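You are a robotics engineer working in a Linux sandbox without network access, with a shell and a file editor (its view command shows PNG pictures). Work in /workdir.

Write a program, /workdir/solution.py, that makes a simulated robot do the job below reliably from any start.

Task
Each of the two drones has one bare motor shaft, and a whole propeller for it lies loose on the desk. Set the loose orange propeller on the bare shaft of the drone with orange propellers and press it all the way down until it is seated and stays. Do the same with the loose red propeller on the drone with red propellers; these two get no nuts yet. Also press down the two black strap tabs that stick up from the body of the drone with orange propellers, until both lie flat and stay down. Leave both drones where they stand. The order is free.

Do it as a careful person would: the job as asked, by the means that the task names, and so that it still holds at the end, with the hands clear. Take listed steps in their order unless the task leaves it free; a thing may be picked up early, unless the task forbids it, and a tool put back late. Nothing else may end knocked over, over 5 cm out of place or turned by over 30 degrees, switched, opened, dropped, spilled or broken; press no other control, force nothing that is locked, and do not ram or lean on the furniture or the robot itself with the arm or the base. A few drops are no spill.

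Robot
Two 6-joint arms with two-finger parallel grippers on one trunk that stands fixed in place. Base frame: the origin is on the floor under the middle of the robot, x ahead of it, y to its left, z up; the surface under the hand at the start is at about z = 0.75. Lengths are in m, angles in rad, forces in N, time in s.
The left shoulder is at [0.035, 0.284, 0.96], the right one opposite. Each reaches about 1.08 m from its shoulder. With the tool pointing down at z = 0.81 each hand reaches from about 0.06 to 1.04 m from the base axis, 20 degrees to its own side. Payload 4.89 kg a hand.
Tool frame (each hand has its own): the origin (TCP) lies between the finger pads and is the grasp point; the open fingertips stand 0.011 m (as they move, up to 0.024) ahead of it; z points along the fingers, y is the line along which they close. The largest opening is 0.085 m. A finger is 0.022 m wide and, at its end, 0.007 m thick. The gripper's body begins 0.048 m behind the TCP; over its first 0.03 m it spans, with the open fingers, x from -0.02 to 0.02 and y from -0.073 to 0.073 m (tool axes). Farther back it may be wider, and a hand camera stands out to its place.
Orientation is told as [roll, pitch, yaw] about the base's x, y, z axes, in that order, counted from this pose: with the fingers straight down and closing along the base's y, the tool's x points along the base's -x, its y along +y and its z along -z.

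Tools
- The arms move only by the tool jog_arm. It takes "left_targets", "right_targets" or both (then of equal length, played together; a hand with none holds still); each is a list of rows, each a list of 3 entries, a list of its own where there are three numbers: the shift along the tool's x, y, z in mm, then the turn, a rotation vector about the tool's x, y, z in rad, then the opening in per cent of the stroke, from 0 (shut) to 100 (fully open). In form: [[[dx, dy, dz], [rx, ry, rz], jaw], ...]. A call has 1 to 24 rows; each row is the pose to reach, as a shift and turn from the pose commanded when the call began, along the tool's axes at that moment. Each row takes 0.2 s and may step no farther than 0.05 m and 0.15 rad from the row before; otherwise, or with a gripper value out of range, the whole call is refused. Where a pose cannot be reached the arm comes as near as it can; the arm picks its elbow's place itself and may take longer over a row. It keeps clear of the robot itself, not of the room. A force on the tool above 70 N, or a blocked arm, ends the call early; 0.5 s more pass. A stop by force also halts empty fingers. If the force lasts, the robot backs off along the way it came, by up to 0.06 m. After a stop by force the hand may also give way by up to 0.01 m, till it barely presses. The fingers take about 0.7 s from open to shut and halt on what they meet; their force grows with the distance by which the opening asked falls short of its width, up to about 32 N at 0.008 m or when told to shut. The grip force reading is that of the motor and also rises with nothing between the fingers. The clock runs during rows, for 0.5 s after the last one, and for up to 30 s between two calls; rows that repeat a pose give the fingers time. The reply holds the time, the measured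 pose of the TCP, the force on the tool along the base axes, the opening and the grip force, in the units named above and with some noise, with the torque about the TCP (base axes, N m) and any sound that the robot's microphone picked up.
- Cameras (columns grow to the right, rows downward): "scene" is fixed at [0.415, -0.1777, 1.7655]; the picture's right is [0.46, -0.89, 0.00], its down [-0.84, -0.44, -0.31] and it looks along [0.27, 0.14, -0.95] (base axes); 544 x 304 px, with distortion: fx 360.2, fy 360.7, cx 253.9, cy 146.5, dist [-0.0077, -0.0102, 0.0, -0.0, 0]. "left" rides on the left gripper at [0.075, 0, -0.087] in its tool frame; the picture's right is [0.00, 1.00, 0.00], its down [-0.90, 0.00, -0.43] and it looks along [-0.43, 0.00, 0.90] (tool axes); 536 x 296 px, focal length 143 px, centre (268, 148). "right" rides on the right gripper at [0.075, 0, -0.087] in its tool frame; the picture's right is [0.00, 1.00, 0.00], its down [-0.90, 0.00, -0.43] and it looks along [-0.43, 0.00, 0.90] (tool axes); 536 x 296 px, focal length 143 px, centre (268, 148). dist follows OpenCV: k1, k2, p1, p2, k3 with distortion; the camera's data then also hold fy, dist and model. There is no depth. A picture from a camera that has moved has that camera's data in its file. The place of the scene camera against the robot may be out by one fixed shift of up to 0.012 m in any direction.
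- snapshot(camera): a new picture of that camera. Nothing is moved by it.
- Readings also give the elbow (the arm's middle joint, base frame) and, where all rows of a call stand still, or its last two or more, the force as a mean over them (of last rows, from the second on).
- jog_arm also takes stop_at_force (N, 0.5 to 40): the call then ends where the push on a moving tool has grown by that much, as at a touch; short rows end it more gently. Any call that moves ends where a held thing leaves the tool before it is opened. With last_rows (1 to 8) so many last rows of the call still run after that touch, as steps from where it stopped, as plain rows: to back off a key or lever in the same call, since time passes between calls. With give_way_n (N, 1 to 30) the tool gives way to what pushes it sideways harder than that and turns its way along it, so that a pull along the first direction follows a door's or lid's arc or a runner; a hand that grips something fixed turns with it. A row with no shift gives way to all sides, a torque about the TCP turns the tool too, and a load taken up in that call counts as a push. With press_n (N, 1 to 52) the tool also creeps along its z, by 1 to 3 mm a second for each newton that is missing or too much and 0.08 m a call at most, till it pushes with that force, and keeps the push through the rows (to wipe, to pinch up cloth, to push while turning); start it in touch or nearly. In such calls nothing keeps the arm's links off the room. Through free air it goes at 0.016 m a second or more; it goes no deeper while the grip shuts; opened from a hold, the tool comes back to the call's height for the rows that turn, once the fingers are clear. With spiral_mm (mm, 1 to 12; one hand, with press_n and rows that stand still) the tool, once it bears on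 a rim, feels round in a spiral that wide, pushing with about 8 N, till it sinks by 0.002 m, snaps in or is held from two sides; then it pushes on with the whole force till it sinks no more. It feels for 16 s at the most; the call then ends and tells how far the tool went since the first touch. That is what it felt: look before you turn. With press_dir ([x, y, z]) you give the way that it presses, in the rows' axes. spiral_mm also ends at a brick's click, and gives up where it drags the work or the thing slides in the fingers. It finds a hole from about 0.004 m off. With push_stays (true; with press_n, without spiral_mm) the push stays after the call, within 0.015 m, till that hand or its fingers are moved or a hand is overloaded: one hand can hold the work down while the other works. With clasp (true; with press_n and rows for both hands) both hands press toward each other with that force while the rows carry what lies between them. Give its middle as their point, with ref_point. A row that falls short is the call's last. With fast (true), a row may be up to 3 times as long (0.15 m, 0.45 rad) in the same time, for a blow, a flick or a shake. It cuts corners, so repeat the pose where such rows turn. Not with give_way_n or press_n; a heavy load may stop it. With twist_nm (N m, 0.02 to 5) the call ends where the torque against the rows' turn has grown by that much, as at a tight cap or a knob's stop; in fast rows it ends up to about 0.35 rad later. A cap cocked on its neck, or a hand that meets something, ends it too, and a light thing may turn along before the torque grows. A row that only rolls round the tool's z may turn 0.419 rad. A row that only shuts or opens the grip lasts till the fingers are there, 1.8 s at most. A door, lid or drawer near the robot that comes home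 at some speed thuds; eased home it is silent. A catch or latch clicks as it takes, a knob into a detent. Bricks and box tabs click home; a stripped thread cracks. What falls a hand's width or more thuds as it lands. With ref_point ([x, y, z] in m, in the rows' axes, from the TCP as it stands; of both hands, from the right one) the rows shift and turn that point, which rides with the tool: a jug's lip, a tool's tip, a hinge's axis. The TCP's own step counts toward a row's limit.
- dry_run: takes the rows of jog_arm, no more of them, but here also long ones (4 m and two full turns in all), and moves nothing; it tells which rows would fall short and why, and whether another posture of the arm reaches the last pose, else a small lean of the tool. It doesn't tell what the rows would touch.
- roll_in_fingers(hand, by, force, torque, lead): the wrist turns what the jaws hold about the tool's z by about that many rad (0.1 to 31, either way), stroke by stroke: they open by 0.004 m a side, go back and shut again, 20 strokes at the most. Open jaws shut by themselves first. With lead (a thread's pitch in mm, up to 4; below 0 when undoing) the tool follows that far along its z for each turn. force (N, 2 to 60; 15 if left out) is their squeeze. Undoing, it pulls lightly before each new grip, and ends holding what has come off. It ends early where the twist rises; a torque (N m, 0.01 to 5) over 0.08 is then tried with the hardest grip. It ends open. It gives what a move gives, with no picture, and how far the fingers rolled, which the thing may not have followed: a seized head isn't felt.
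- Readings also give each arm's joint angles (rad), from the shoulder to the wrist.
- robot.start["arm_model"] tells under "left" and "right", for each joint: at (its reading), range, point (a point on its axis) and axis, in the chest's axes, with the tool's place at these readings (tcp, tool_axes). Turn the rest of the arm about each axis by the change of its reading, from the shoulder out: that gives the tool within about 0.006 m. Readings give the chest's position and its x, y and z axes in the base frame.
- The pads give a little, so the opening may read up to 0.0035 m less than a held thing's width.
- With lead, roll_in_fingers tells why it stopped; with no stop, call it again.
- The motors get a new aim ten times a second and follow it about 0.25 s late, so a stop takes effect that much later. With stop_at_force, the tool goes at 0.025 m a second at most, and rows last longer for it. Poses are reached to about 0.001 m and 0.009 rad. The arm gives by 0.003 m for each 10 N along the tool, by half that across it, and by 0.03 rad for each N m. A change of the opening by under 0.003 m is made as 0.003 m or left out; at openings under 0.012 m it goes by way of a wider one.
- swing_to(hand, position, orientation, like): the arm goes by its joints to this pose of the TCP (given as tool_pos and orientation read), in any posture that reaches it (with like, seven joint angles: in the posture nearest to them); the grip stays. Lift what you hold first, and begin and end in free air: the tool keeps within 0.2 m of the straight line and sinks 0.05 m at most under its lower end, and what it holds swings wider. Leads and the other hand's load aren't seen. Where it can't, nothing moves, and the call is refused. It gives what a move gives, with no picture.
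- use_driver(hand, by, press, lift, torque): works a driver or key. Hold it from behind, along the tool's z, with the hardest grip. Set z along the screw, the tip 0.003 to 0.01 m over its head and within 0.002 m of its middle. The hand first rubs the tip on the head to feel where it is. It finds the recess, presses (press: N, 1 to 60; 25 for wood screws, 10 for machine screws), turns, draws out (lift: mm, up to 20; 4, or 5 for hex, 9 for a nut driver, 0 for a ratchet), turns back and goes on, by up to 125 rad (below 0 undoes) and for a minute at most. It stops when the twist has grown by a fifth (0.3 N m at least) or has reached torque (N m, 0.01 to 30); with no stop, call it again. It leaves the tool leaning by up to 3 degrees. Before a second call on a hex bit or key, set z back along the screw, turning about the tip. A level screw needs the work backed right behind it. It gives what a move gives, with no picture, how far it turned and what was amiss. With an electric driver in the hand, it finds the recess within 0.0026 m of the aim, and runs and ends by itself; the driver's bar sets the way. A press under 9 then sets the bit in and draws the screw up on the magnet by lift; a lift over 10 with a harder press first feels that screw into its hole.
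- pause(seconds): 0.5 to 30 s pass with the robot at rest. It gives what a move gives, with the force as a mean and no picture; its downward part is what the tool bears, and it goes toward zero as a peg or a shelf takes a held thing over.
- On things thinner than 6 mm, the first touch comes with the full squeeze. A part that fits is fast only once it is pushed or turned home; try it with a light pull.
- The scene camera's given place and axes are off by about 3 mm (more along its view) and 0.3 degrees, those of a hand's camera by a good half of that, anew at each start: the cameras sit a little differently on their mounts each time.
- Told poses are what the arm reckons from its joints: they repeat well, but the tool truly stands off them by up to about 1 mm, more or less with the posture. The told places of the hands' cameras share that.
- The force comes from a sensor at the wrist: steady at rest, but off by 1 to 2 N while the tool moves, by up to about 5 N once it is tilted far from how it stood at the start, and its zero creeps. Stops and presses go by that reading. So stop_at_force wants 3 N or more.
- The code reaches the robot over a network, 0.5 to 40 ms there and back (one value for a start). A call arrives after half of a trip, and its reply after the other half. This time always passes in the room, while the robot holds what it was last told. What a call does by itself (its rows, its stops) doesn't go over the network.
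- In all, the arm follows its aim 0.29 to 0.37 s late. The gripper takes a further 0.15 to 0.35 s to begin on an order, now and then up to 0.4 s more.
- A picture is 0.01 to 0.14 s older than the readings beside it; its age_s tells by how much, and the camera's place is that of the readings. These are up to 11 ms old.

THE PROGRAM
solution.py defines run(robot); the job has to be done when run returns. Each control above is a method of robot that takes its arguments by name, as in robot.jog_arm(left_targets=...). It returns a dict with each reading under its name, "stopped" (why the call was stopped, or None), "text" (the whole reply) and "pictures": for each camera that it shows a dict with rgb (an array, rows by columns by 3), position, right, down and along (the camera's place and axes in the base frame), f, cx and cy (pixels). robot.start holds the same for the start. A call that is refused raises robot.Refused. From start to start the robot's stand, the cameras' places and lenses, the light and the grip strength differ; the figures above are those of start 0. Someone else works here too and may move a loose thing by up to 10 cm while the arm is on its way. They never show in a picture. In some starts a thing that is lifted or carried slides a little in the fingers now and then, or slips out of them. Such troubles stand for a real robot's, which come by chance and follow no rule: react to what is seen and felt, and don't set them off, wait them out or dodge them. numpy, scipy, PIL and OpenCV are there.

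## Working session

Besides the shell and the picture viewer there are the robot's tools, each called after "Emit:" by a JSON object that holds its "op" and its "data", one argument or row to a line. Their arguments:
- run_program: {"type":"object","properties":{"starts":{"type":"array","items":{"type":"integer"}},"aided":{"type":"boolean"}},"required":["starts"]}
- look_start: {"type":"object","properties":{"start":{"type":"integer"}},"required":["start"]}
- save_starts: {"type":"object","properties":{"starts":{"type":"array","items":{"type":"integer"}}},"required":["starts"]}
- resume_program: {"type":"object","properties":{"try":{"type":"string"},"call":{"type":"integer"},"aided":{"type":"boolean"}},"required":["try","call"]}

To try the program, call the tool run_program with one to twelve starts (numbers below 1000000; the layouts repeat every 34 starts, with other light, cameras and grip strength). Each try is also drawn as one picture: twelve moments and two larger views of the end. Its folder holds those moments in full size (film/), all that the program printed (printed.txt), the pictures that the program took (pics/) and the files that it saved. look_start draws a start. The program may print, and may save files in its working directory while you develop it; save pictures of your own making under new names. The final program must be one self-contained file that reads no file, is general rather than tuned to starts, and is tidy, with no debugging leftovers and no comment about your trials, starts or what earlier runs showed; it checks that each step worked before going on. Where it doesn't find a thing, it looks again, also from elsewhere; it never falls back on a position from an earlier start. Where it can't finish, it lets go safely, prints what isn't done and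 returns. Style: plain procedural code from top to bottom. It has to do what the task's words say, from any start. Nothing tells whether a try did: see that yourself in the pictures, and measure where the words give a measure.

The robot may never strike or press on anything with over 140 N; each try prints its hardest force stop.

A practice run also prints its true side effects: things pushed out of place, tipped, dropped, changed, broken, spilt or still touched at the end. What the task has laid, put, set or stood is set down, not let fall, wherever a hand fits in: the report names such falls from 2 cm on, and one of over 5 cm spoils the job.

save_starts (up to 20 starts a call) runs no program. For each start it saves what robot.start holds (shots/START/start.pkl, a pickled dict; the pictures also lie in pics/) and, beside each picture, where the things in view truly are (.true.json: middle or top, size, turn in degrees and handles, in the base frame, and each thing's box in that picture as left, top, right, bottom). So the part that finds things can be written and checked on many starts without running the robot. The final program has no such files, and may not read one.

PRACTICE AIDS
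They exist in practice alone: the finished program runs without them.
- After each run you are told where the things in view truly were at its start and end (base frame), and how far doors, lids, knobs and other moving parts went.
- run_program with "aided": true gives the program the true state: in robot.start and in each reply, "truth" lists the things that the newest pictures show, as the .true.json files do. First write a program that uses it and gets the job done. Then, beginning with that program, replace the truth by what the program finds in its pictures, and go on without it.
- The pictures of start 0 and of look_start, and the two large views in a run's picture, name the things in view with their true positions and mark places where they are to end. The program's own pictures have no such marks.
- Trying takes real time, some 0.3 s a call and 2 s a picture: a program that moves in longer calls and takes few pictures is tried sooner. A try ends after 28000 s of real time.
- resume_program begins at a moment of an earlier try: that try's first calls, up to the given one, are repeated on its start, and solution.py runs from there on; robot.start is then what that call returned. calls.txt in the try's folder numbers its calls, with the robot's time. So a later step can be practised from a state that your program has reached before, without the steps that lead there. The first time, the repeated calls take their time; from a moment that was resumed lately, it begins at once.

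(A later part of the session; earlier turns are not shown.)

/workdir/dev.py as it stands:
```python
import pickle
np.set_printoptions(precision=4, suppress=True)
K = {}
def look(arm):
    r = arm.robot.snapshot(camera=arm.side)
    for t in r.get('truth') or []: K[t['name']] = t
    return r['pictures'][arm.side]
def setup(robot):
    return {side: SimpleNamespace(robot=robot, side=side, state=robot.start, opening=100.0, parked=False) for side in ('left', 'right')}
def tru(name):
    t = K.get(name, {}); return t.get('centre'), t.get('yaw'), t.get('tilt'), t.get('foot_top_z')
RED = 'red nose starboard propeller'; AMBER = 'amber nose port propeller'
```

View /workdir/view/a.png

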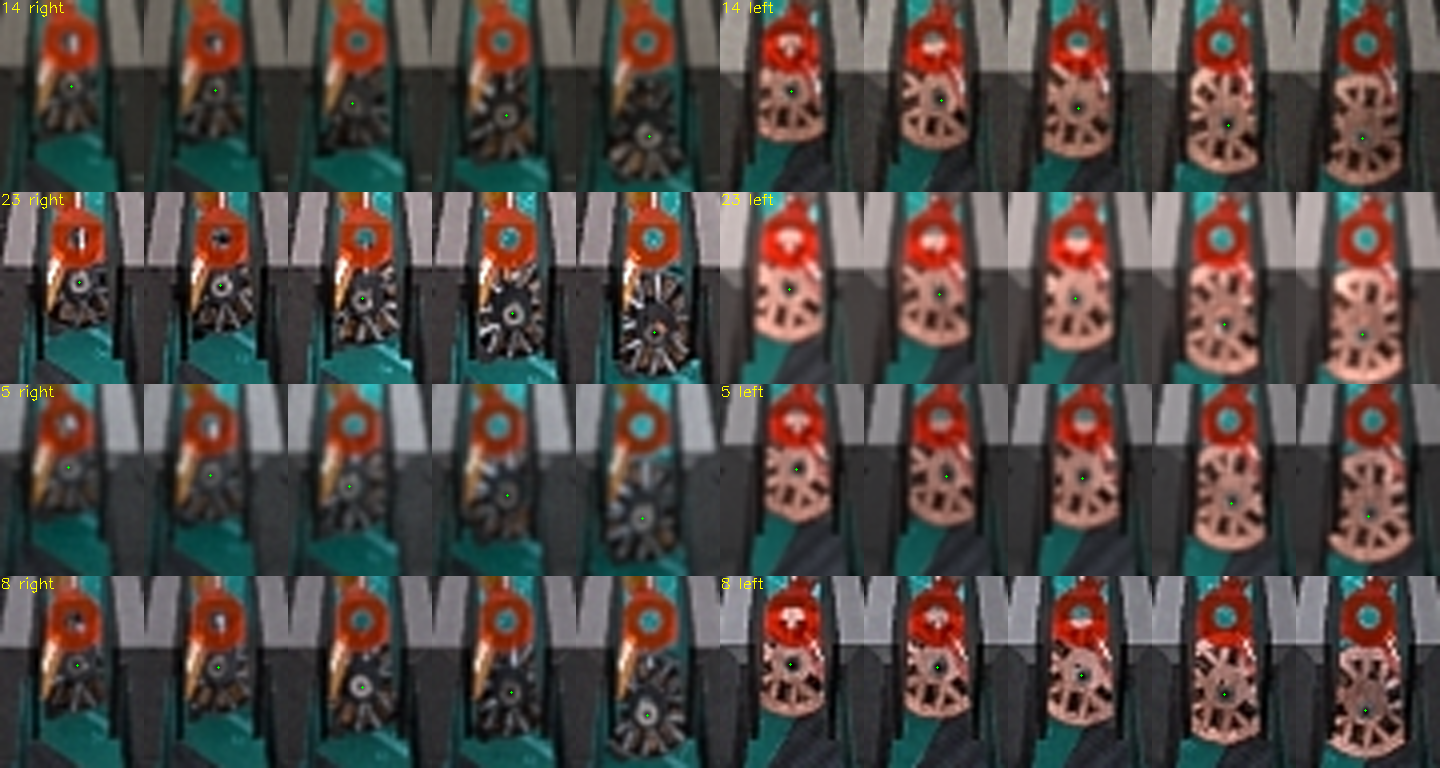

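```bash
cd /workdir && cat fin.sh mk.sh lg.sh && wc -l sol.py && sed -n 1,430p sol.py
```

```text
#!/bin/bash
grep -v '#DEV' /workdir/sol.py > /workdir/solution.py
python -c "import ast;ast.parse(open('/workdir/solution.py').read())"
#!/bin/bash
# solution = sol.py without run() + experiment
python - "$1" <<'P'
import sys
s=open('/workdir/sol.py').read(); s=s[:s.index('def run(robot)')]
open('/workdir/solution.py','w').write(s+open('/workdir/dev.py').read()+open('/workdir/'+sys.argv[1]).read())
P
#!/bin/bash
for d in runs/$1_start*; do echo "== $d"; grep -v -E "tab |drone \[|    hand|  shaft|floor|candid|  hole|  held|  propeller|pressed|  probe" $d/log.txt | cut -c1-120; done
830 sol.py
"""Fits the loose orange and red propellers to their drones and presses the orange drone's strap tabs flat."""
from types import SimpleNamespace

import cv2
import numpy as np
from scipy import ndimage
from scipy.spatial.transform import Rotation

def log(*a, **k): f = open('log.txt', 'a'); print(*a, file=f, **k); f.close() #DEV
DROPS = [] #DEV
UP = np.array([0.0, 0.0, 1.0])
DESK = 0.75

# The hand, in its tool frame.
TOOL_DOWN = np.diag([-1.0, 1.0, -1.0])
CAMERA = np.array([0.075, 0.0, -0.087])
WRIST = np.array([0.0, 0.0, -0.242])
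FINGERTIP = 0.024
CORNER = np.array([-0.011, 0.0, FINGERTIP])  # The lowest edge of the fingertips while the hand leans.
LEAN = 0.68  # At this pitch the camera looks straight down between the fingers at a held hub.
FREE_ROWS = 160  # Picture rows from here on show the fingers.

# The left arm, in the base frame.
ARM_FOOT = np.array([0.06, 0.42, 0.96])
WRIST_REACH = 0.885

# A propeller.
HUB_HALF_HEIGHT = 0.004
BLADE_LENGTH = 0.065
BLADES = np.array([(reach * np.cos(angle), reach * np.sin(angle), 0.0)  # Seven points along each blade.
                   for angle in np.radians([0, 120, 240]) for reach in np.linspace(0.018, 0.054, 7)])
LOOSE_HEIGHT = DESK + 0.006
HELD_WIDTH = (0.0127, 0.0145)
TWIST = {'orange': -0.26, 'red': 0.26}  # The blades' slant lets the fingers farthest over the hub at this turn.

# A drone, in its own frame: u toward the tail, v to the left of that.
MOTORS = np.array([[-0.067, -0.091], [-0.067, 0.091], [0.067, -0.091], [0.067, 0.091]])
FRAME = np.array([(*(share * motor), 0.015) for motor in MOTORS for share in (0.4, 0.6, 0.8, 1.0)]
                 + [(u, 0.0, 0.04) for u in (-0.04, 0.0, 0.04, 0.08)])  # Circles (u, v, radius) that cover it.
MOUNT_AHEAD = 0.049
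MOUNTED_HEIGHT = DESK + 0.038
SHAFT_TIP = DESK + 0.0475
STRAP_TOP = DESK + 0.07
TABS = {'nose': (0.006, 0.018), 'tail': (0.051, -0.028)}

TRAVEL_HEIGHT = DESK + 0.15
ATTEMPTS = 16
PROBES = 8
LOOKOUTS = [(0.78, -0.2), (0.78, 0.2), (0.78, -0.45), (0.78, 0.45), (0.62, -0.25), (0.62, 0.25), (0.78, 0.0)]


# ---------------------------------------------------------------- geometry

def heading(angle):
    angle = np.asarray(angle, float)
    return np.stack([np.cos(angle), np.sin(angle), np.zeros_like(angle)], -1)


def wrapped(angle, period=2 * np.pi):
    return (angle + period / 2) % period - period / 2


def at_height(place, height):
    return np.array([place[0], place[1], height])


def apart(a, b):
    return np.linalg.norm(np.asarray(a)[..., :2] - np.asarray(b)[..., :2], axis=-1)


def placed(poses, model):
    """Where the points (u, v, z) of a model lie when it stands at the poses (x, y, angle)."""
    x, y, angle = np.moveaxis(np.asarray(poses, float)[..., None, :], -1, 0)
    u, v, z = np.asarray(model, float).T
    cos, sin = np.cos(angle), np.sin(angle)
    return np.stack([x + cos * u - sin * v, y + sin * u + cos * v, z + 0 * x], -1)


def level_grid(middle, half_x, half_y, step):
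    x, y = (np.arange(-round(half / step), round(half / step) + 1) * step for half in (half_x, half_y))
    return np.asarray(middle, float) + np.stack([*np.meshgrid(x, y, indexing='ij'), np.zeros((len(x), len(y)))], -1)


def tilt_of(pose):
    return np.linalg.norm(pose[3:5])


def motor_places(pose, height):
    return placed(pose, np.c_[MOTORS, np.full(4, height)])


def tool_axes(orientation):
    return Rotation.from_euler('xyz', orientation).as_matrix() @ TOOL_DOWN


# ---------------------------------------------------------------- seeing

def channels(picture):
    return np.moveaxis(picture['rgb'], 2, 0).astype(np.float32)


def pixels(picture, points):
    rays = np.asarray(points, float) - picture['position']
    scale = picture['f'] / np.maximum(rays @ picture['along'], 1e-6)
    return picture['cy'] - 0.5 + scale * (rays @ picture['down']), picture['cx'] - 0.5 + scale * (rays @ picture['right'])


def sample(picture, image, points, order=1):
    return ndimage.map_coordinates(image, pixels(picture, points), order=order, mode='nearest', prefilter=False)


def in_view(picture, points):
    row, column = pixels(picture, points)
    return (row >= 0) & (row < FREE_ROWS) & (column >= 0) & (column < picture['rgb'].shape[1] - 1)


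def best_poses(score, tries, steps, spacing, count):
    """The best few poses (x, y, angle) among the tries that lie well apart, each refined and with its score."""
    if len(tries) == 0:
        return []
    values = np.concatenate([score(part) for part in np.array_split(tries, len(tries) // 5000 + 1)])
    around = np.stack(np.meshgrid(*[np.arange(-2, 3)] * 3), -1).reshape(-1, 3) * steps
    found = []
    while len(tries) and len(found) < count:
        pose = tries[np.argmax(values)]
        others = apart(tries, pose) > spacing
        tries, values = tries[others], values[others]
        for scale in (1, 1, 0.5, 0.25, 0.125):
            pose = pose + scale * around[np.argmax(score(pose + scale * around))]
        found.append((pose, score(pose[None])[0]))
    return sorted(found, key=lambda entry: -entry[1])


def best_place(score, guess, reach):
    """The place level with the guess and within reach of it that scores best, with its score."""
    step = 0.0006
    while step > 2e-5:
        tries = level_grid(guess, reach, reach, step).reshape(-1, 3)
        values = score(tries)
        guess, reach, step = tries[np.argmax(values)], step, step / 3
    return guess, values.max()


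def drones_in(picture):
    """Poses where four dark arms and an orange camera mount show."""
    red, green, blue = channels(picture)
    orange, dark = np.clip(red - blue, 0, 80) / 80, -np.log(np.maximum(green, blue) + 20)
    along = np.concatenate([np.linspace(0.42, 0.72, 5)[:, None] * motor for motor in MOTORS])
    across = along[:, ::-1] * [1, -1] / np.linalg.norm(along, axis=1, keepdims=True)
    arm_edges = [np.c_[np.r_[along + side * across, along - side * across], np.full(40, DESK + 0.012)]
                 for side in (0.0035, 0.0105)]
    rim = np.array([(-1, -0.5), (-1, 0.5), (1, -0.5), (1, 0.5), (-0.5, -1), (0.5, -1), (-0.5, 1), (0.5, 1)])
    mount_edges = [np.c_[rim * half - [MOUNT_AHEAD, 0], np.full(8, DESK + 0.05)]
                   for half in ((0.016, 0.012), (0.024, 0.020))]

    def score(poses):
        arms = np.subtract(*(sample(picture, dark, placed(poses, points)) for points in arm_edges))
        mount = np.subtract(*(sample(picture, orange, placed(poses, points)) for points in mount_edges))
        return 0.7 * np.tanh(arms / 0.6).mean(1) + 0.3 * mount.mean(1)

    grid = level_grid(at_height(picture['position'], DESK + 0.05), 0.3, 0.45, 0.004)
    mounts = grid[cv2.blur(sample(picture, orange, grid) * in_view(picture, grid), (6, 6)) > 0.5]
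    angles = np.radians(np.arange(-180, 180, 5))
    tries = mounts[:, None] + MOUNT_AHEAD * heading(angles)
    tries[..., 2] = angles
    return best_poses(score, tries.reshape(-1, 3), (0.002, 0.002, 0.03), 0.12, 3)


def blade_scores(picture, blades, coldest=-255):
    """How much warmer than its surroundings each of the three blades looks, for many placings of BLADES."""
    red, green, blue = channels(picture)
    warmth = np.maximum(red - 0.35 * (green + blue), coldest)
    lines = blades.reshape(len(blades), 3, -1, 3)
    across = np.cross(lines[:, :, -1:] - lines[:, :, :1], lines[:, :, 3:4] - picture['position'])
    across /= np.linalg.norm(across, axis=-1, keepdims=True)
    values = [sample(picture, warmth, lines + offset * across) for offset in (-0.0025, 0.0025, -0.012, 0.012)]
    return np.tanh((np.mean(values[:2], 0) - np.max(values[2:], 0)) / 27).mean(2)


def hub_scores(picture, hubs):
    """How much these places look like a hub, which is a small disc of deep red on both kinds of propeller."""
    red, green, _ = channels(picture)
    depth = np.maximum(red - green, 0) / (red + green + 40)
    return sample(picture, ndimage.gaussian_filter(depth, 2) - ndimage.gaussian_filter(depth, 7), hubs) / 0.3


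def propellers_at(picture, hubs, height, count):
    """Poses of level propellers at or near these hub places."""
    def score(poses):
        blades = blade_scores(picture, placed(poses, BLADES + height * UP))
        return (blades.mean(1) + blades.min(1)) / 2

    angles = np.radians(np.arange(0, 120, 8))
    tries = np.c_[np.repeat(hubs[:, :2], len(angles), 0), np.tile(angles, len(hubs))]
    return best_poses(score, tries, (0.0015, 0.0015, 0.05), 0.03, count)


def blade_colour(picture, blades):
    _, green, blue = (sample(picture, channel, blades) for channel in channels(picture))
    return 'orange' if np.median((green - blue) / (green + blue + 20)) > 0.07 else 'red'


def loose_propellers_in(picture, colour, other_motors):
    """Poses of propellers of this colour that are not on one of the other motors, the clearest first."""
    red, green, _ = channels(picture)
    camera = picture['position']
    behind = camera + (other_motors - camera) * (camera[2] - LOOSE_HEIGHT) / (camera[2] - MOUNTED_HEIGHT)
    grid = level_grid(at_height(camera, LOOSE_HEIGHT), 0.25, 0.45, 0.004)
    redness = cv2.blur(sample(picture, red - green, grid), (7, 7))
    likely = grid[(redness > cv2.blur(redness, (31, 31)) + 4) & in_view(picture, grid)]
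    likely = likely[apart(likely[:, None], behind).min(1) > 0.04]
    found = propellers_at(picture, likely, LOOSE_HEIGHT, 4)
    log('  candidates', [(np.round(pose, 3).tolist(), round(score, 2), blade_colour(picture, placed(pose, BLADES + LOOSE_HEIGHT * UP))) for pose, score in found if score > 0.25]) #DEV
    return [pose for pose, score in found if score > 0.45 and apart(pose, behind).min() > 0.04
            and blade_colour(picture, placed(pose, BLADES + LOOSE_HEIGHT * UP)) == colour]


def tilted(poses, model):
    """Where the points of a model lie at the poses (x, y, z, tilt about x, tilt about y, angle)."""
    turns = Rotation.from_rotvec(poses[:, 3:] * [1, 1, 0]) * Rotation.from_rotvec(poses[:, 3:] * [0, 0, 1])
    return poses[:, None, :3] + np.einsum('nij,kj->nki', turns.as_matrix(), model)


def tilted_propeller_in(pictures, place, other_motors):
    """The pose in space near a place that fits several pictures of a propeller best, with its score."""
    grid = np.stack([level_grid(at_height(place, height), 0.08, 0.08, 0.002)
                     for height in np.arange(LOOSE_HEIGHT, STRAP_TOP + 0.01, 0.003)])
    likeness = np.min([hub_scores(picture, grid) for picture in pictures], 0)
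    peaks = likeness == ndimage.maximum_filter(likeness, (1, 7, 7))
    peaks &= apart(grid[..., None, :], other_motors).min(-1) > 0.04
    hubs = grid[peaks][np.argsort(-likeness[peaks])[:60]]
    dice = np.random.default_rng(0)
    poses = np.c_[np.repeat(hubs, 700, 0), dice.uniform(-1.05, 1.05, (700 * len(hubs), 3))]
    for scale in np.geomspace(1, 0.1, 8):
        blades = tilted(poses, BLADES)
        # Nothing counts as colder than black here, or a drone's arm on the green mat would pass for a blade.
        scores = np.mean([0.4 * hub_scores(picture, poses[:, :3]) + 0.6 * blade_scores(picture, blades, 12).mean(1)
                          for picture in pictures], 0)
        best = poses[np.argsort(-scores)[:200]]
        changes = dice.normal(size=(20 * len(best), 6)) * [0.0015, 0.0015, 0.003, 0.15, 0.15, 0.1]
        poses = np.r_[best, np.repeat(best, 20, 0) + scale * changes]
    return best[0], scores.max()


def ring_centre(picture, images, guess, radius, reach):
    """The centre about which the images are most nearly the same all round, and how nearly (0 to 1)."""
    radii = np.linspace(0.1, 1, 12)
    rings = radii[:, None, None] * radius * heading(np.arange(32) * np.pi / 16)
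    weights = np.sqrt(radii) / np.sqrt(radii).sum()

    def score(centres):
        between = within = 0
        for image in images:
            values = sample(picture, image, centres[:, None, None] + rings, 3)
            means = values.mean(2)
            between = between + (means - (means @ weights)[:, None]) ** 2 @ weights
            within = within + values.var(2) @ weights
        return between / (between + within + 4.0)

    return best_place(score, guess, reach)


def dark_spot(picture, image, guess, reach, inner, outer):
    """The place where a small circle is darkest against an evenly bright wider one, and by how much."""
    circle = heading(np.arange(16) * np.pi / 8)

    def score(centres):
        middle, rim = (sample(picture, image, centres[:, None] + radius * circle, 3) for radius in (inner, outer))
        return rim.mean(1) - 0.5 * rim.std(1) - middle.mean(1)

    return best_place(score, guess, reach)


def shaft_in(picture, guess):
    """The tip of a bare shaft seen from above, or None."""
    subdued = 40 * np.log(channels(picture) + 15)
    motor, roundness = ring_centre(picture, subdued, guess, 0.018, 0.007)
    tip, score = ring_centre(picture, [subdued.mean(0)], motor, 0.0042, 0.0012)
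    log('  shaft', np.round(tip * 1000, 1), np.round((tip - motor)[:2] * 1000, 1), round(roundness, 2), round(score, 2)) #DEV
    return tip if roundness > 0.2 and score > 0.5 else None


def hole_in(picture, guess, reach):
    """The hole of a propeller's hub seen from above, or None."""
    red, green, _ = channels(picture)
    spot, contrast = dark_spot(picture, np.log((red + 15) / (green + 15)), guess, reach, 0.0012, 0.0042)
    hole, score = ring_centre(picture, [red - green], spot, 0.0048, 0.0006)
    if score < 0.9 or contrast < 0.4: log('  hole', np.round(hole * 1000, 1), np.round((hole - guess)[:2] * 1000, 1), round(contrast, 2), round(score, 2)) #DEV
    return hole if contrast > 0.05 and score > 0.65 else None


def bore_behind(picture, hole):
    """The dark middle of a shaft's tip as it shows through a hub's hole, or None."""
    bore, contrast = dark_spot(picture, np.log(channels(picture)[0] + 15), at_height(hole, SHAFT_TIP), 0.0015, 0.0005, 0.0018)
    log('    bore', np.round((bore - hole)[:2] * 1000, 2), round(contrast, 2), 'z %.1f' % (1000 * (hole[2] - HUB_HALF_HEIGHT - SHAFT_TIP))) #DEV
    return bore if contrast > 0.08 else None


def raised_tabs(picture, pose):
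    """The tabs whose white print does not face up, as it does when they lie flat."""
    grey = channels(picture).min(0)
    raised = []
    for name, (u, v) in TABS.items():
        label, strap = (sample(picture, grey, placed(pose, level_grid([u, middle, STRAP_TOP], 0.005, half, 0.001).reshape(-1, 3)))
                        for middle, half in ((0.85 * v, 0.012), (v - np.sign(v) * 0.03, 0.005)))
        log('  tab', name, np.percentile(label, 75) - np.median(strap)) #DEV
        if np.percentile(label, 75) < np.median(strap) + 50:
            raised.append(name)
    return raised


# ---------------------------------------------------------------- moving

def reading(arm, name):
    return np.array(arm.state[f'{arm.side}_{name}'])


def tool_pose(arm):
    return reading(arm, 'tool_pos'), tool_axes(reading(arm, 'orientation'))


def jog(arm, shifts, turns=None, **options):
    """Plays rows given in the tool's axes and tells why they stopped early, if they did."""
    turns = np.zeros((len(shifts), 3)) if turns is None else turns
    rows = [[(1000 * np.asarray(shift, float)).tolist(), np.asarray(turn).tolist(), arm.opening]
            for shift, turn in zip(shifts, turns)]
    arm.state = arm.robot.jog_arm(**{f'{arm.side}_targets': rows}, **options)
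    arm.parked = False
    if arm.state['stopped'] and not options: log('  STOP', arm.state['stopped'], reading(arm, 'tool_pos'), reading(arm, 'grip_width')) #DEV
    return arm.state['stopped']


def move_to(arm, position, yaw, pitch=0.0, step=0.04, **options):
    """Moves the tool on a straight line to a pose in the base frame and tells why it did not get there, if so."""
    for _ in range(4):
        here, axes = tool_pose(arm)
        start = np.r_[here, reading(arm, 'orientation')]
        change = np.r_[position, 0.0, pitch, yaw] - start
        count = int(np.ceil(max(np.linalg.norm(change[:3]) / step, np.linalg.norm(change[3:]) / 0.115, 1)))
        poses = [start + change * min(row / count, 1) for row in range(1, min(count + 1, 24) + 1)]
        turns = [Rotation.from_matrix(axes.T @ tool_axes(pose[3:])).as_rotvec() for pose in poses]
        if jog(arm, [axes.T @ (pose[:3] - here) for pose in poses], turns, **options):
            return arm.state['stopped']
        if count < 24:
            break
    return 'fell short' if np.linalg.norm(reading(arm, 'tool_pos') - position) > 0.006 else None


def shift(arm, change, step=0.02, **options):
    """Shifts the tool by a vector of the base frame, in rows no longer than step."""
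    count = max(1, int(np.ceil(np.linalg.norm(change) / step)))
    rows = np.minimum(np.arange(1, count + 2) / count, 1)[:, None] * change
    return jog(arm, rows @ tool_pose(arm)[1], **options)


def set_fingers(arm, opening):
    arm.opening = float(opening)
    jog(arm, np.zeros((5, 3)))


def rise_to(arm, height):
    missing = height - reading(arm, 'tool_pos')[2]
    if missing > 0.002:
        shift(arm, missing * UP, 0.015)


def cross_to(arm, position, yaw, pitch):
    """Moves through free air; a turn that would leave the arm's reach on the way is made nearer to the trunk."""
    stopped = move_to(arm, position, yaw, pitch)
    if stopped == 'fell short' and np.linalg.norm(reading(arm, 'orientation') - [0.0, pitch, yaw]) > 0.1:
        nearer = reading(arm, 'tool_pos') - [0.1, 0.0, 0.0]
        log('  detour', nearer, position, yaw) #DEV
        stopped = move_to(arm, nearer, yaw, pitch) or move_to(arm, position, yaw, pitch)
    return stopped


def travel_to(arm, position, yaw, pitch=0.0, **options):
    """Goes to a pose by a way that stays high until the tool is over it; the options hold for the way down."""
    rise_to(arm, TRAVEL_HEIGHT)
    stopped = cross_to(arm, at_height(position, max(position[2], TRAVEL_HEIGHT)), yaw, pitch)
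    return move_to(arm, position, yaw, pitch, **options) if position[2] < TRAVEL_HEIGHT else stopped


def overreach(position, yaw, pitch):
    """The level vector by which a pose of the tool lies beyond the reach of the arm on its side."""
    foot = ARM_FOOT * [1, np.copysign(1, position[1]), 1]
    wrist = at_height(position + tool_axes([0, pitch, yaw]) @ WRIST - foot, 0.0)
    return wrist * max(0.0, 1 - WRIST_REACH / np.linalg.norm(wrist))


def strain(place, yaw):
    """How awkward it is for the leaning hand to work at a place: its turn, and far more any lack of reach."""
    return abs(yaw) + 300 * np.linalg.norm(overreach(*leaning_at(at_height(place, DESK), yaw)))


def corner_of(arm):
    position, axes = tool_pose(arm)
    return position + axes @ CORNER


def leaning_at(corner, yaw):
    """The tool's position, yaw and pitch that put the leaning fingers' corner at a place."""
    return corner - tool_axes([0, LEAN, yaw]) @ CORNER, yaw, LEAN


def park(arm):
    if not arm.parked:
        rise_to(arm, TRAVEL_HEIGHT)
        arm.opening = 100.0
        move_to(arm, [0.58, 0.45 if arm.side == 'left' else -0.45, DESK + 0.28], 0.0)
        arm.parked = True


def arm_for(arms, place):
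    """The arm on this place's side, with the other one out of its way."""
    side, other = ('left', 'right') if place[1] > 0 else ('right', 'left')
    park(arms[other])
    return arms[side]


def look(arm):
    return arm.robot.snapshot(camera=arm.side)['pictures'][arm.side]


def look_down(arm, place, camera_height, yaw=0.0, pitch=0.09):
    """A picture taken with the hand's camera straight above a place, or as near to that as the arm reaches."""
    position = at_height(place, camera_height) - tool_axes([0, pitch, yaw]) @ CAMERA
    arm.opening = 100.0
    travel_to(arm, position - overreach(position, yaw, pitch), yaw, pitch)
    return look(arm)
```

```bash
cd /workdir && sed -n 430,900p sol.py; cat t14.py
```

```text
    return look(arm)


# ---------------------------------------------------------------- finding

def examine_drone(arm, pose):
    """What a view from above tells about the drone near this pose, or None if there is none."""
    for _ in range(3):
        picture = look_down(arm, pose, DESK + 0.30, wrapped(pose[2], np.pi))
        near = [found for found, score in drones_in(picture) if score > 0.4 and apart(found, pose) < 0.13]
        if not near:
            return None
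        aim, pose = pose, near[0]
        if apart(pose, aim) < 0.015:
            break
    seen = [propellers_at(picture, motor[None], MOUNTED_HEIGHT, 1)[0] for motor in motor_places(pose, MOUNTED_HEIGHT)]
    scores = np.array([score for _, score in seen])
    log('  drone', np.round(pose, 4), np.round(scores, 2)) #DEV
    if np.sum(scores > 0.45) < 2:
        return None
    colour = blade_colour(picture, placed([blades for blades, score in seen if score > 0.45], BLADES + MOUNTED_HEIGHT * UP))
    return SimpleNamespace(pose=pose, colour=colour, mounted=scores, raised=raised_tabs(picture, pose))


def find_drone(arms, colour, drones):
    """Looks for the drone with propellers of this colour, first where it was last seen, and notes it in drones."""
    if colour in drones:
        last = drones.pop(colour)
        drone = examine_drone(arm_for(arms, last.pose), last.pose)
        if drone:
            drones[drone.colour] = drone
    for place in LOOKOUTS:
        if colour in drones:
            break
        for pose, score in drones_in(look_down(arm_for(arms, place), place, DESK + 0.35)):
            if score > 0.3 and colour not in drones and all(apart(pose, known.pose) > 0.1 for known in drones.values()):
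                drone = examine_drone(arm_for(arms, pose), pose)
                if drone:
                    drones[drone.colour] = drone
    return drones.get(colour)


def site_of(drones, colour, bare):
    """A drone's bare motor and what stands round it."""
    pose = drones[colour].pose
    motor = motor_places(pose, SHAFT_TIP)[bare]
    motors = np.concatenate([motor_places(drone.pose, MOUNTED_HEIGHT) for drone in drones.values()])
    other_motors = motors[apart(motors, motor) > 0.01]
    circles = np.concatenate([*(placed(drone.pose, FRAME) for drone in drones.values()),
                              other_motors * [1, 1, 0] + BLADE_LENGTH * UP])
    outward = pose[2] + np.sign(MOTORS[bare, 1]) * np.pi / 2
    yaw = min(wrapped(outward + np.radians([-45, 0, 45])), key=lambda angle: strain(motor, angle))
    return SimpleNamespace(colour=colour, motor=motor, other_motors=other_motors, circles=circles, outward=outward, yaw=yaw)


def clearance(places, site):
    """How far places are, on the level, from the drones and the sweep of their mounted propellers."""
    return np.min(apart(np.asarray(places)[..., None, :], site.circles) - site.circles[:, 2], -1)


def lies_free(pose, site):
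    return clearance(pose, site) > BLADE_LENGTH + 0.005


def examine_propeller(arm, place, site):
    """The pose in space of the loose propeller if it is near this place, however it lies, or None."""
    pictures = [look_down(arm, place[:2] + np.array(aside), DESK + 0.26) for aside in ([0.02, 0], [-0.06, -0.07], [-0.06, 0.07])]
    pose, score = tilted_propeller_in(pictures, place, site.other_motors)
    colours = [blade_colour(picture, tilted(pose[None], BLADES)) for picture in pictures]
    log('  tilted', np.round(pose[:3], 3), round(np.degrees(np.linalg.norm(pose[3:5]))), round(score, 2), colours.count(site.colour)) #DEV
    return pose if score > 0.53 and colours.count(site.colour) >= 2 else None


def find_propeller(arms, site, near):
    """The pose in space of the loose propeller, or None."""
    suspects = [site.motor + 0.02 * heading(site.outward)]
    for place in [near, *sorted(LOOKOUTS, key=lambda lookout: apart(lookout, near))]:
        poses = loose_propellers_in(look_down(arm_for(arms, place), place, DESK + 0.33), site.colour, site.other_motors)
        for x, y, angle in poses:
            if lies_free((x, y), site):
                return np.array([x, y, LOOSE_HEIGHT, 0.0, 0.0, angle])
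        for suspect in poses[:1] + suspects:
            pose = examine_propeller(arm_for(arms, suspect), suspect, site)
            if pose is not None:
                return pose
        suspects = []
    return None


# ---------------------------------------------------------------- the strap tabs

def press_tab(arm, pose, name):
    """Folds a tab over with the shut fingers, coming from outside, and presses it onto its strap."""
    u, v = TABS[name]
    yaw = wrapped(pose[2], np.pi)
    outside, over, onto = placed(pose, [(u, np.sign(v) * 0.095, STRAP_TOP + 0.008), (u, v, STRAP_TOP + 0.008),
                                        (u, v, STRAP_TOP - 0.015)]) + FINGERTIP * UP
    arm.opening = 0.0
    if not travel_to(arm, outside, yaw, stop_at_force=5):
        move_to(arm, over, yaw, step=0.008, stop_at_force=12)
        move_to(arm, onto, yaw, step=0.003, stop_at_force=6)
    log('  pressed', name, reading(arm, 'tool_pos'), 'click' in arm.state['text']) #DEV
    rise_to(arm, TRAVEL_HEIGHT)


def press_tabs(arms, drones):
    """Presses the orange drone's tabs until a fresh look shows none of them raised."""
    for presses_left in (3, 2, 1, 0):
        drone = find_drone(arms, 'orange', drones)
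        if not (drone and drone.raised and presses_left):
            return
        for name in drone.raised:
            press_tab(arm_for(arms, drone.pose), drone.pose, name)


# ---------------------------------------------------------------- the propellers

def holds_hub(arm):
    return HELD_WIDTH[0] < reading(arm, 'grip_width') < HELD_WIDTH[1]


def grasps(pose, site):
    """The ways to take a propeller's hub with one blade between the fingers: first those with room, then the nearest.

    The hand leans over the gap across from that blade (blade = -1), which holds best, or over the blade itself (1).
    """
    ways = []
    for sixth in range(6):
        yaw, blade = wrapped(pose[5] + sixth * np.pi / 3 + TWIST[site.colour]), (-1) ** sixth
        outline = [(ahead, side * half_width, 0.0) for side in (-1, 1)
                   for ahead, half_width in ((-0.017 + 0.006 * blade, 0.015), (0.005, 0.024), (0.03, 0.03), (0.06, 0.0))]
        room = clearance(placed([pose[0], pose[1], yaw], outline), site).min()
        if abs(yaw) < 2.7:
            ways.append(SimpleNamespace(yaw=yaw, blade=blade, room=room))
    return sorted(ways, key=lambda way: strain(pose, way.yaw) + 300 * max(0.0, 0.02 - way.room))


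def sight_shaft(arm, guess, yaw):
    """The tip of a bare shaft as the leaning, open hand sees it from close above, or None."""
    return shaft_in(look_down(arm, guess, SHAFT_TIP + 0.15, yaw, LEAN), guess)


def held_hole(arm, picture, grip):
    """Where the hole of the held hub is now, or None if the hub has left its place in the fingers."""
    position, axes = tool_pose(arm)
    return hole_in(picture, position + axes @ grip, 0.003) if holds_hub(arm) else None


def let_go(arm):
    set_fingers(arm, max(arm.opening, 24))
    rise_to(arm, TRAVEL_HEIGHT)


def pinch_hub(arm, pose, grasp, needs_hole):
    """Shuts the leaning fingers' corner on a loose propeller's hub; gives the height of what it lies on, or None.

    The hand steers by the hub's hole. Unless it needs that, it keeps to the pose where the hole does not show.
    """
    yaw, ahead = grasp.yaw, heading(grasp.yaw)
    beside_blade = 0.013 * grasp.blade * ahead
    arm.opening = 28.0
    if travel_to(arm, *leaning_at(pose[:3] + beside_blade + 0.024 * UP, yaw), stop_at_force=5):
        return None
    hole = hole_in(look(arm), pose[:3], 0.008)
    if hole is None and needs_hole:
        return None
    hub = pose[:3] if hole is None else hole
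    touched = move_to(arm, *leaning_at(at_height(hub + beside_blade, DESK - 0.008), yaw), step=0.003, stop_at_force=4)
    floor = corner_of(arm)[2]
    hole = hole_in(look(arm), at_height(hub, floor + HUB_HALF_HEIGHT), 0.004)
    log('  floor', floor) #DEV
    if not touched or floor > DESK + 0.009 or hole is None and needs_hole:
        return None
    hub = hub if hole is None else hole
    arm.opening = 20.0
    move_to(arm, *leaning_at(at_height(hub + 0.001 * ahead, floor + 0.002), yaw), step=0.002)
    set_fingers(arm, 13)
    if reading(arm, 'grip_force') < 10:
        set_fingers(arm, 9)
    return floor


def pick_up(arm, pose, grasp):
    """Lifts a propeller that lies flat by its hub; gives where its hole is in the tool's frame, or None."""
    floor = pinch_hub(arm, pose, grasp, needs_hole=True)
    if floor is not None and holds_hub(arm):
        position, axes = tool_pose(arm)
        expected = at_height(corner_of(arm) + 0.003 * heading(grasp.yaw), floor + HUB_HALF_HEIGHT)
        shift(arm, 0.012 * UP, 0.006)
        hole = held_hole(arm, look(arm), axes.T @ (expected - position))
        if hole is not None:
            lifted, axes = tool_pose(arm)
            log('  held', np.round(1000 * (hole - corner_of(arm)) @ np.array([heading(grasp.yaw), UP]).T, 1), reading(arm, 'grip_width'), reading(arm, 'grip_force')) #DEV
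            return axes.T @ (hole - lifted)
        move_to(arm, position, grasp.yaw, LEAN, step=0.005, stop_at_force=4)
    log('  no hold', floor, reading(arm, 'grip_width'), reading(arm, 'grip_force')) #DEV
    let_go(arm)
    return None


def carry(arm, position, yaw, drones):
    """Takes the held propeller to a pose, only as high up as the drones on the way ask for."""
    way = np.linspace(reading(arm, 'tool_pos'), position, 20)
    crosses = any(apart(way, drone.pose).min() < 0.095 for drone in drones.values())
    height = leaning_at((STRAP_TOP + 0.03 if crosses else SHAFT_TIP + 0.013) * UP, yaw)[0][2]
    rise_to(arm, height)
    return cross_to(arm, at_height(position, height), yaw, LEAN) or move_to(arm, position, yaw, LEAN)


def put_down(arm, place, yaw, drones):
    """Sets the propeller down with its hub at a place, if the fingers still hold it."""
    if reading(arm, 'grip_force') > 5:
        position = leaning_at(at_height(place, DESK - 0.002), yaw)[0]
        if not carry(arm, position + 0.025 * UP, yaw, drones):
            move_to(arm, position, yaw, LEAN, step=0.005, stop_at_force=3)
    let_go(arm)


def misalignment(arm, grip):
    """The level step from the held hub's hole to the shaft seen through it, or None if either is not seen."""
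    picture = look(arm)
    hole = held_hole(arm, picture, grip)
    if hole is not None: log('    hand', np.round(pixels(picture, hole), 2), reading(arm, 'grip_width'), end='') #DEV
    bore = None if hole is None else bore_behind(picture, hole)
    return None if bore is None else at_height(bore - hole, 0.0)


def hub_height(arm, grip):
    """How far the held hub's underside is above the tip of a shaft."""
    position, axes = tool_pose(arm)
    return (position + axes @ grip)[2] - HUB_HALF_HEIGHT - SHAFT_TIP


def thread_onto(arm, grip):
    """Lowers the held hub over the shaft below it, steering by the view through its hole; tells whether it went on."""
    for _ in range(PROBES):
        step = misalignment(arm, grip)
        # The arm ignores very small steps, so each correction rides on a part of the way down.
        for height in (0.0048, 0.0025):
            if step is not None:
                shift(arm, step + (height - hub_height(arm, grip)) * UP, 0.005)
                step = misalignment(arm, grip)
        if step is None:
            return False
        if np.linalg.norm(step) < 0.0008:
            depths = np.arange(0.0012, hub_height(arm, grip) + 0.0105, 0.0012)
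            stopped = jog(arm, (step - depths[:, None] * UP) @ tool_pose(arm)[1], stop_at_force=3)
            log('  probe', arm.side, 'depth %.1f' % (-1000 * hub_height(arm, grip)), arm.state['stopped'] is None) #DEV
            # A hub that misses rocks the drone, so it has to go deeper than that and show the shaft in its middle.
            if not stopped or hub_height(arm, grip) < -0.008:
                step = misalignment(arm, grip)
                if step is not None and np.linalg.norm(step) < 0.0008:
                    return True
        shift(arm, (0.007 - hub_height(arm, grip)) * UP, 0.002)
    return False


def press_down(arm, force):
    """Presses straight down and tells whether something was heard to snap home."""
    jog(arm, np.zeros((4, 3)), press_n=force, press_dir=(-UP @ tool_pose(arm)[1]).tolist())
    log('  press', force, 'corner %.1f' % (1000 * (corner_of(arm)[2] - SHAFT_TIP)), 'snap' in arm.state['text'], reading(arm, 'grip_width')) #DEV
    return 'snap' in arm.state['text']


def press_with_fingertips(arm, hub, yaw):
    """Presses on a hub above a motor with a fingertip on either side; gives 'seated', 'threaded' or 'loose'."""
    hole = hole_in(look_down(arm, hub, SHAFT_TIP + 0.15, yaw, LEAN), hub, 0.005)
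    arm.opening = 10.0
    found = 'loose'
    if hole is not None and not travel_to(arm, at_height(hole, SHAFT_TIP + 0.015 + FINGERTIP), yaw):
        touched = move_to(arm, at_height(hole, MOUNTED_HEIGHT - 0.01 + FINGERTIP), yaw, step=0.003, stop_at_force=4)
        log('  fingertips', np.round(hole - hub, 4), reading(arm, 'tool_pos')[2] - FINGERTIP, reading(arm, 'grip_width')) #DEV
        if touched and reading(arm, 'tool_pos')[2] - FINGERTIP < SHAFT_TIP:
            snapped = 'snap' in arm.state['text'] or press_down(arm, 20) or press_down(arm, 30)
            found = 'seated' if snapped else 'threaded'
    rise_to(arm, TRAVEL_HEIGHT)
    return found


def move_by_hub(arm, pose, grasp, place, site, drones):
    """Draws a propeller that lies against a drone away from it and sets it down at a place."""
    if pinch_hub(arm, pose, grasp, needs_hole=False) is not None:
        log('  by hub', round(grasp.yaw, 2), grasp.blade, round(grasp.room, 3), reading(arm, 'grip_width'), reading(arm, 'grip_force'), reading(arm, 'force')) #DEV
        ways = 0.04 * heading(np.arange(16) * np.pi / 8)
        away = ways[np.argmax(clearance(pose[:3] + ways, site))]
        if reading(arm, 'grip_width') > 0.01 and not shift(arm, away + 0.012 * UP, 0.005, stop_at_force=3):
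            put_down(arm, place, grasp.yaw, drones)
            return
    log('  by hub failed', round(grasp.yaw, 2), grasp.blade, round(grasp.room, 3), corner_of(arm)[2], (arm.state['stopped'] or '')[:50]) #DEV
    let_go(arm)


def move_by_blade(arm, pose, place, site):
    """Pinches the freest blade of a propeller that is caught on a drone and sets the propeller down at a place."""
    blades = tilted(pose[None], BLADES).reshape(3, -1, 3)[:, -2]
    ways = (blades - pose[:3]) * [1, 1, 0]
    ways /= np.linalg.norm(ways, axis=1, keepdims=True)
    best = np.argmax(np.minimum(clearance(blades, site), 0.03) + 0.012 * ways @ heading(site.outward) - 0.3 * blades[:, 2])
    blade, yaw = blades[best], wrapped(np.arctan2(ways[best, 1], ways[best, 0]), np.pi)
    arm.opening = 32.0
    if not travel_to(arm, blade + (0.025 + FINGERTIP) * UP, yaw, stop_at_force=4):
        move_to(arm, blade + (FINGERTIP - 0.016) * UP, yaw, step=0.003, stop_at_force=3)
        set_fingers(arm, 8)
        if reading(arm, 'grip_force') < 10:
            set_fingers(arm, 0)
        log('  blade', np.round(blade, 3), 'taken', reading(arm, 'tool_pos')[2], reading(arm, 'grip_width'), reading(arm, 'force'), reading(arm, 'grip_force')) #DEV
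        lifted = reading(arm, 'tool_pos') + 0.03 * UP
        above = at_height(place[:2] + (blade - pose[:3])[:2], lifted[2] + 0.02)
        if not (move_to(arm, lifted, yaw, step=0.005, stop_at_force=3) or move_to(arm, above, yaw, step=0.01, stop_at_force=3)):
            move_to(arm, at_height(above, DESK + FINGERTIP), yaw, step=0.005, stop_at_force=3)
        log('  set down', reading(arm, 'tool_pos'), reading(arm, 'grip_width'), (arm.state['stopped'] or '')[30:50]) #DEV
        set_fingers(arm, 32)
    rise_to(arm, TRAVEL_HEIGHT)


def move_clear(arm, pose, place, site, drones, failures):
    """Moves a propeller from beside or on top of a drone to a free place, by its hub if the hand can get at that."""
    roomy = [grasp for grasp in grasps(pose, site) if grasp.room > 0.002]
    if roomy and pose[2] < DESK + 0.025 and failures % 4 < 3:
        move_by_hub(arm, pose, roomy[failures % len(roomy)], place, site, drones)
    else:
        move_by_blade(arm, pose, place, site)


def fit_propeller(arms, colour, drones):
    """Tells whether the loose propeller of this colour was heard to snap home and is then seen on its motor."""
    bare = pose = free_place = None
    failures, snapped = 0, False
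    for _ in range(ATTEMPTS):
        drone = find_drone(arms, colour, drones)
        if not drone:
            return False
        if snapped and drone.mounted[bare] > 0.35:
            return True
        if free_place is None:
            bare = np.argmin(drone.mounted)
        site = site_of(drones, colour, bare)
        last_seen, pose = pose, find_propeller(arms, site, site.motor if free_place is None else free_place)
        log('  propeller', colour, None if pose is None else np.round(pose, 3)) #DEV
        if pose is None:
            continue
        failures = failures + 1 if last_seen is not None and apart(pose, last_seen) < 0.015 else 0
        arm = arm_for(arms, (pose[:3] + site.motor) / 2)

        # A propeller that was left on its shaft only needs the press, and is never pulled at.
        if apart(pose, site.motor) < 0.005 and tilt_of(pose) < 0.4:
            found = press_with_fingertips(arm, at_height(site.motor, pose[2]), site.yaw)
            if found == 'threaded' and (snapped or failures >= 2):
                return snapped
            snapped = snapped or found == 'seated'
            if found != 'loose' or snapped or failures < 2:
                continue
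        snapped = False
        if not lies_free(pose, site):
            place = site.motor + 0.16 * heading(site.outward) if free_place is None else free_place
            move_clear(arm, pose, place, site, drones, failures)
            continue

        shaft = sight_shaft(arm, site.motor, site.yaw)
        if shaft is None:
            continue
        choices = [grasp for grasp in grasps(pose, site) if grasp.blade < 0]
        grasp = choices[failures // 2 % len(choices)]
        grip = pick_up(arm, pose, grasp)
        if grip is None:
            continue
        free_place = pose if free_place is None else free_place
        over_shaft = shaft + (0.007 + HUB_HALF_HEIGHT) * UP - tool_axes([0, LEAN, site.yaw]) @ grip
        if DROPS: drop(arm, over_shaft, site.yaw, drones, pose, grip, colour); continue #DEV
        if carry(arm, over_shaft, site.yaw, drones) or not thread_onto(arm, grip):
            put_down(arm, free_place, grasp.yaw, drones)
            continue
        snapped = press_down(arm, 20) or press_down(arm, 30)
        let_go(arm)
    return False


# ---------------------------------------------------------------- the job

def run(robot):
    arms = {side: SimpleNamespace(robot=robot, side=side, state=robot.start, opening=100.0, parked=False)
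            for side in ('left', 'right')}
    drones, seated = {}, {'orange': False, 'red': False}
    try:
        find_drone(arms, 'red', drones)
        press_tabs(arms, drones)
        for colour in seated:
            seated[colour] = fit_propeller(arms, colour, drones)
        press_tabs(arms, drones)
    except robot.Refused as refusal:
        print('A move was refused:', refusal)
        for arm in arms.values():
            if arm.opening < 20:
                shift(arm, (DESK - corner_of(arm)[2]) * UP, 0.015, stop_at_force=3)
            let_go(arm)
    for arm in arms.values():
        park(arm)

    missing = [f'the {colour} propeller is not seated' for colour in seated if not seated[colour]]
    missing += [f'the {name} tab is not seen lying flat' for name in (drones['orange'].raised if 'orange' in drones else TABS)]
    print('Not done: ' + ', '.join(missing) if missing else 'Both propellers are seated and both tabs lie flat.')
import pickle,glob,sys,numpy as np,cv2
import sol; from sol import *
sol.log=lambda *a,**k:None
W={}
for d in sorted(glob.glob('runs/049_start*')):
    for e in pickle.load(open(d+'/win.pkl','rb')): W.setdefault(d[14:]+' '+e['side'],[]).append(e)
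if __name__=='__main__':
    rows=[]
    for name,S in W.items():
        row=[]
        for e in S[:5]:
            r,c=pixels(e['pic'],e['shaft']); im=cv2.resize(e['pic']['rgb'][170:218,250:286,::-1].copy(),None,fx=4,fy=4,interpolation=cv2.INTER_CUBIC)
            cv2.circle(im,(int((c+.5-250)*4),int((r+.5-170)*4)),1,(0,255,0),-1); row.append(im)
        cv2.putText(row[0],name,(0,12),0,0.5,(0,255,255)); rows.append(np.hstack(row))
    cv2.imwrite('view/a.png',np.vstack([np.hstack(rows[i:i+2]) for i in range(0,len(rows)-1,2)]))
```

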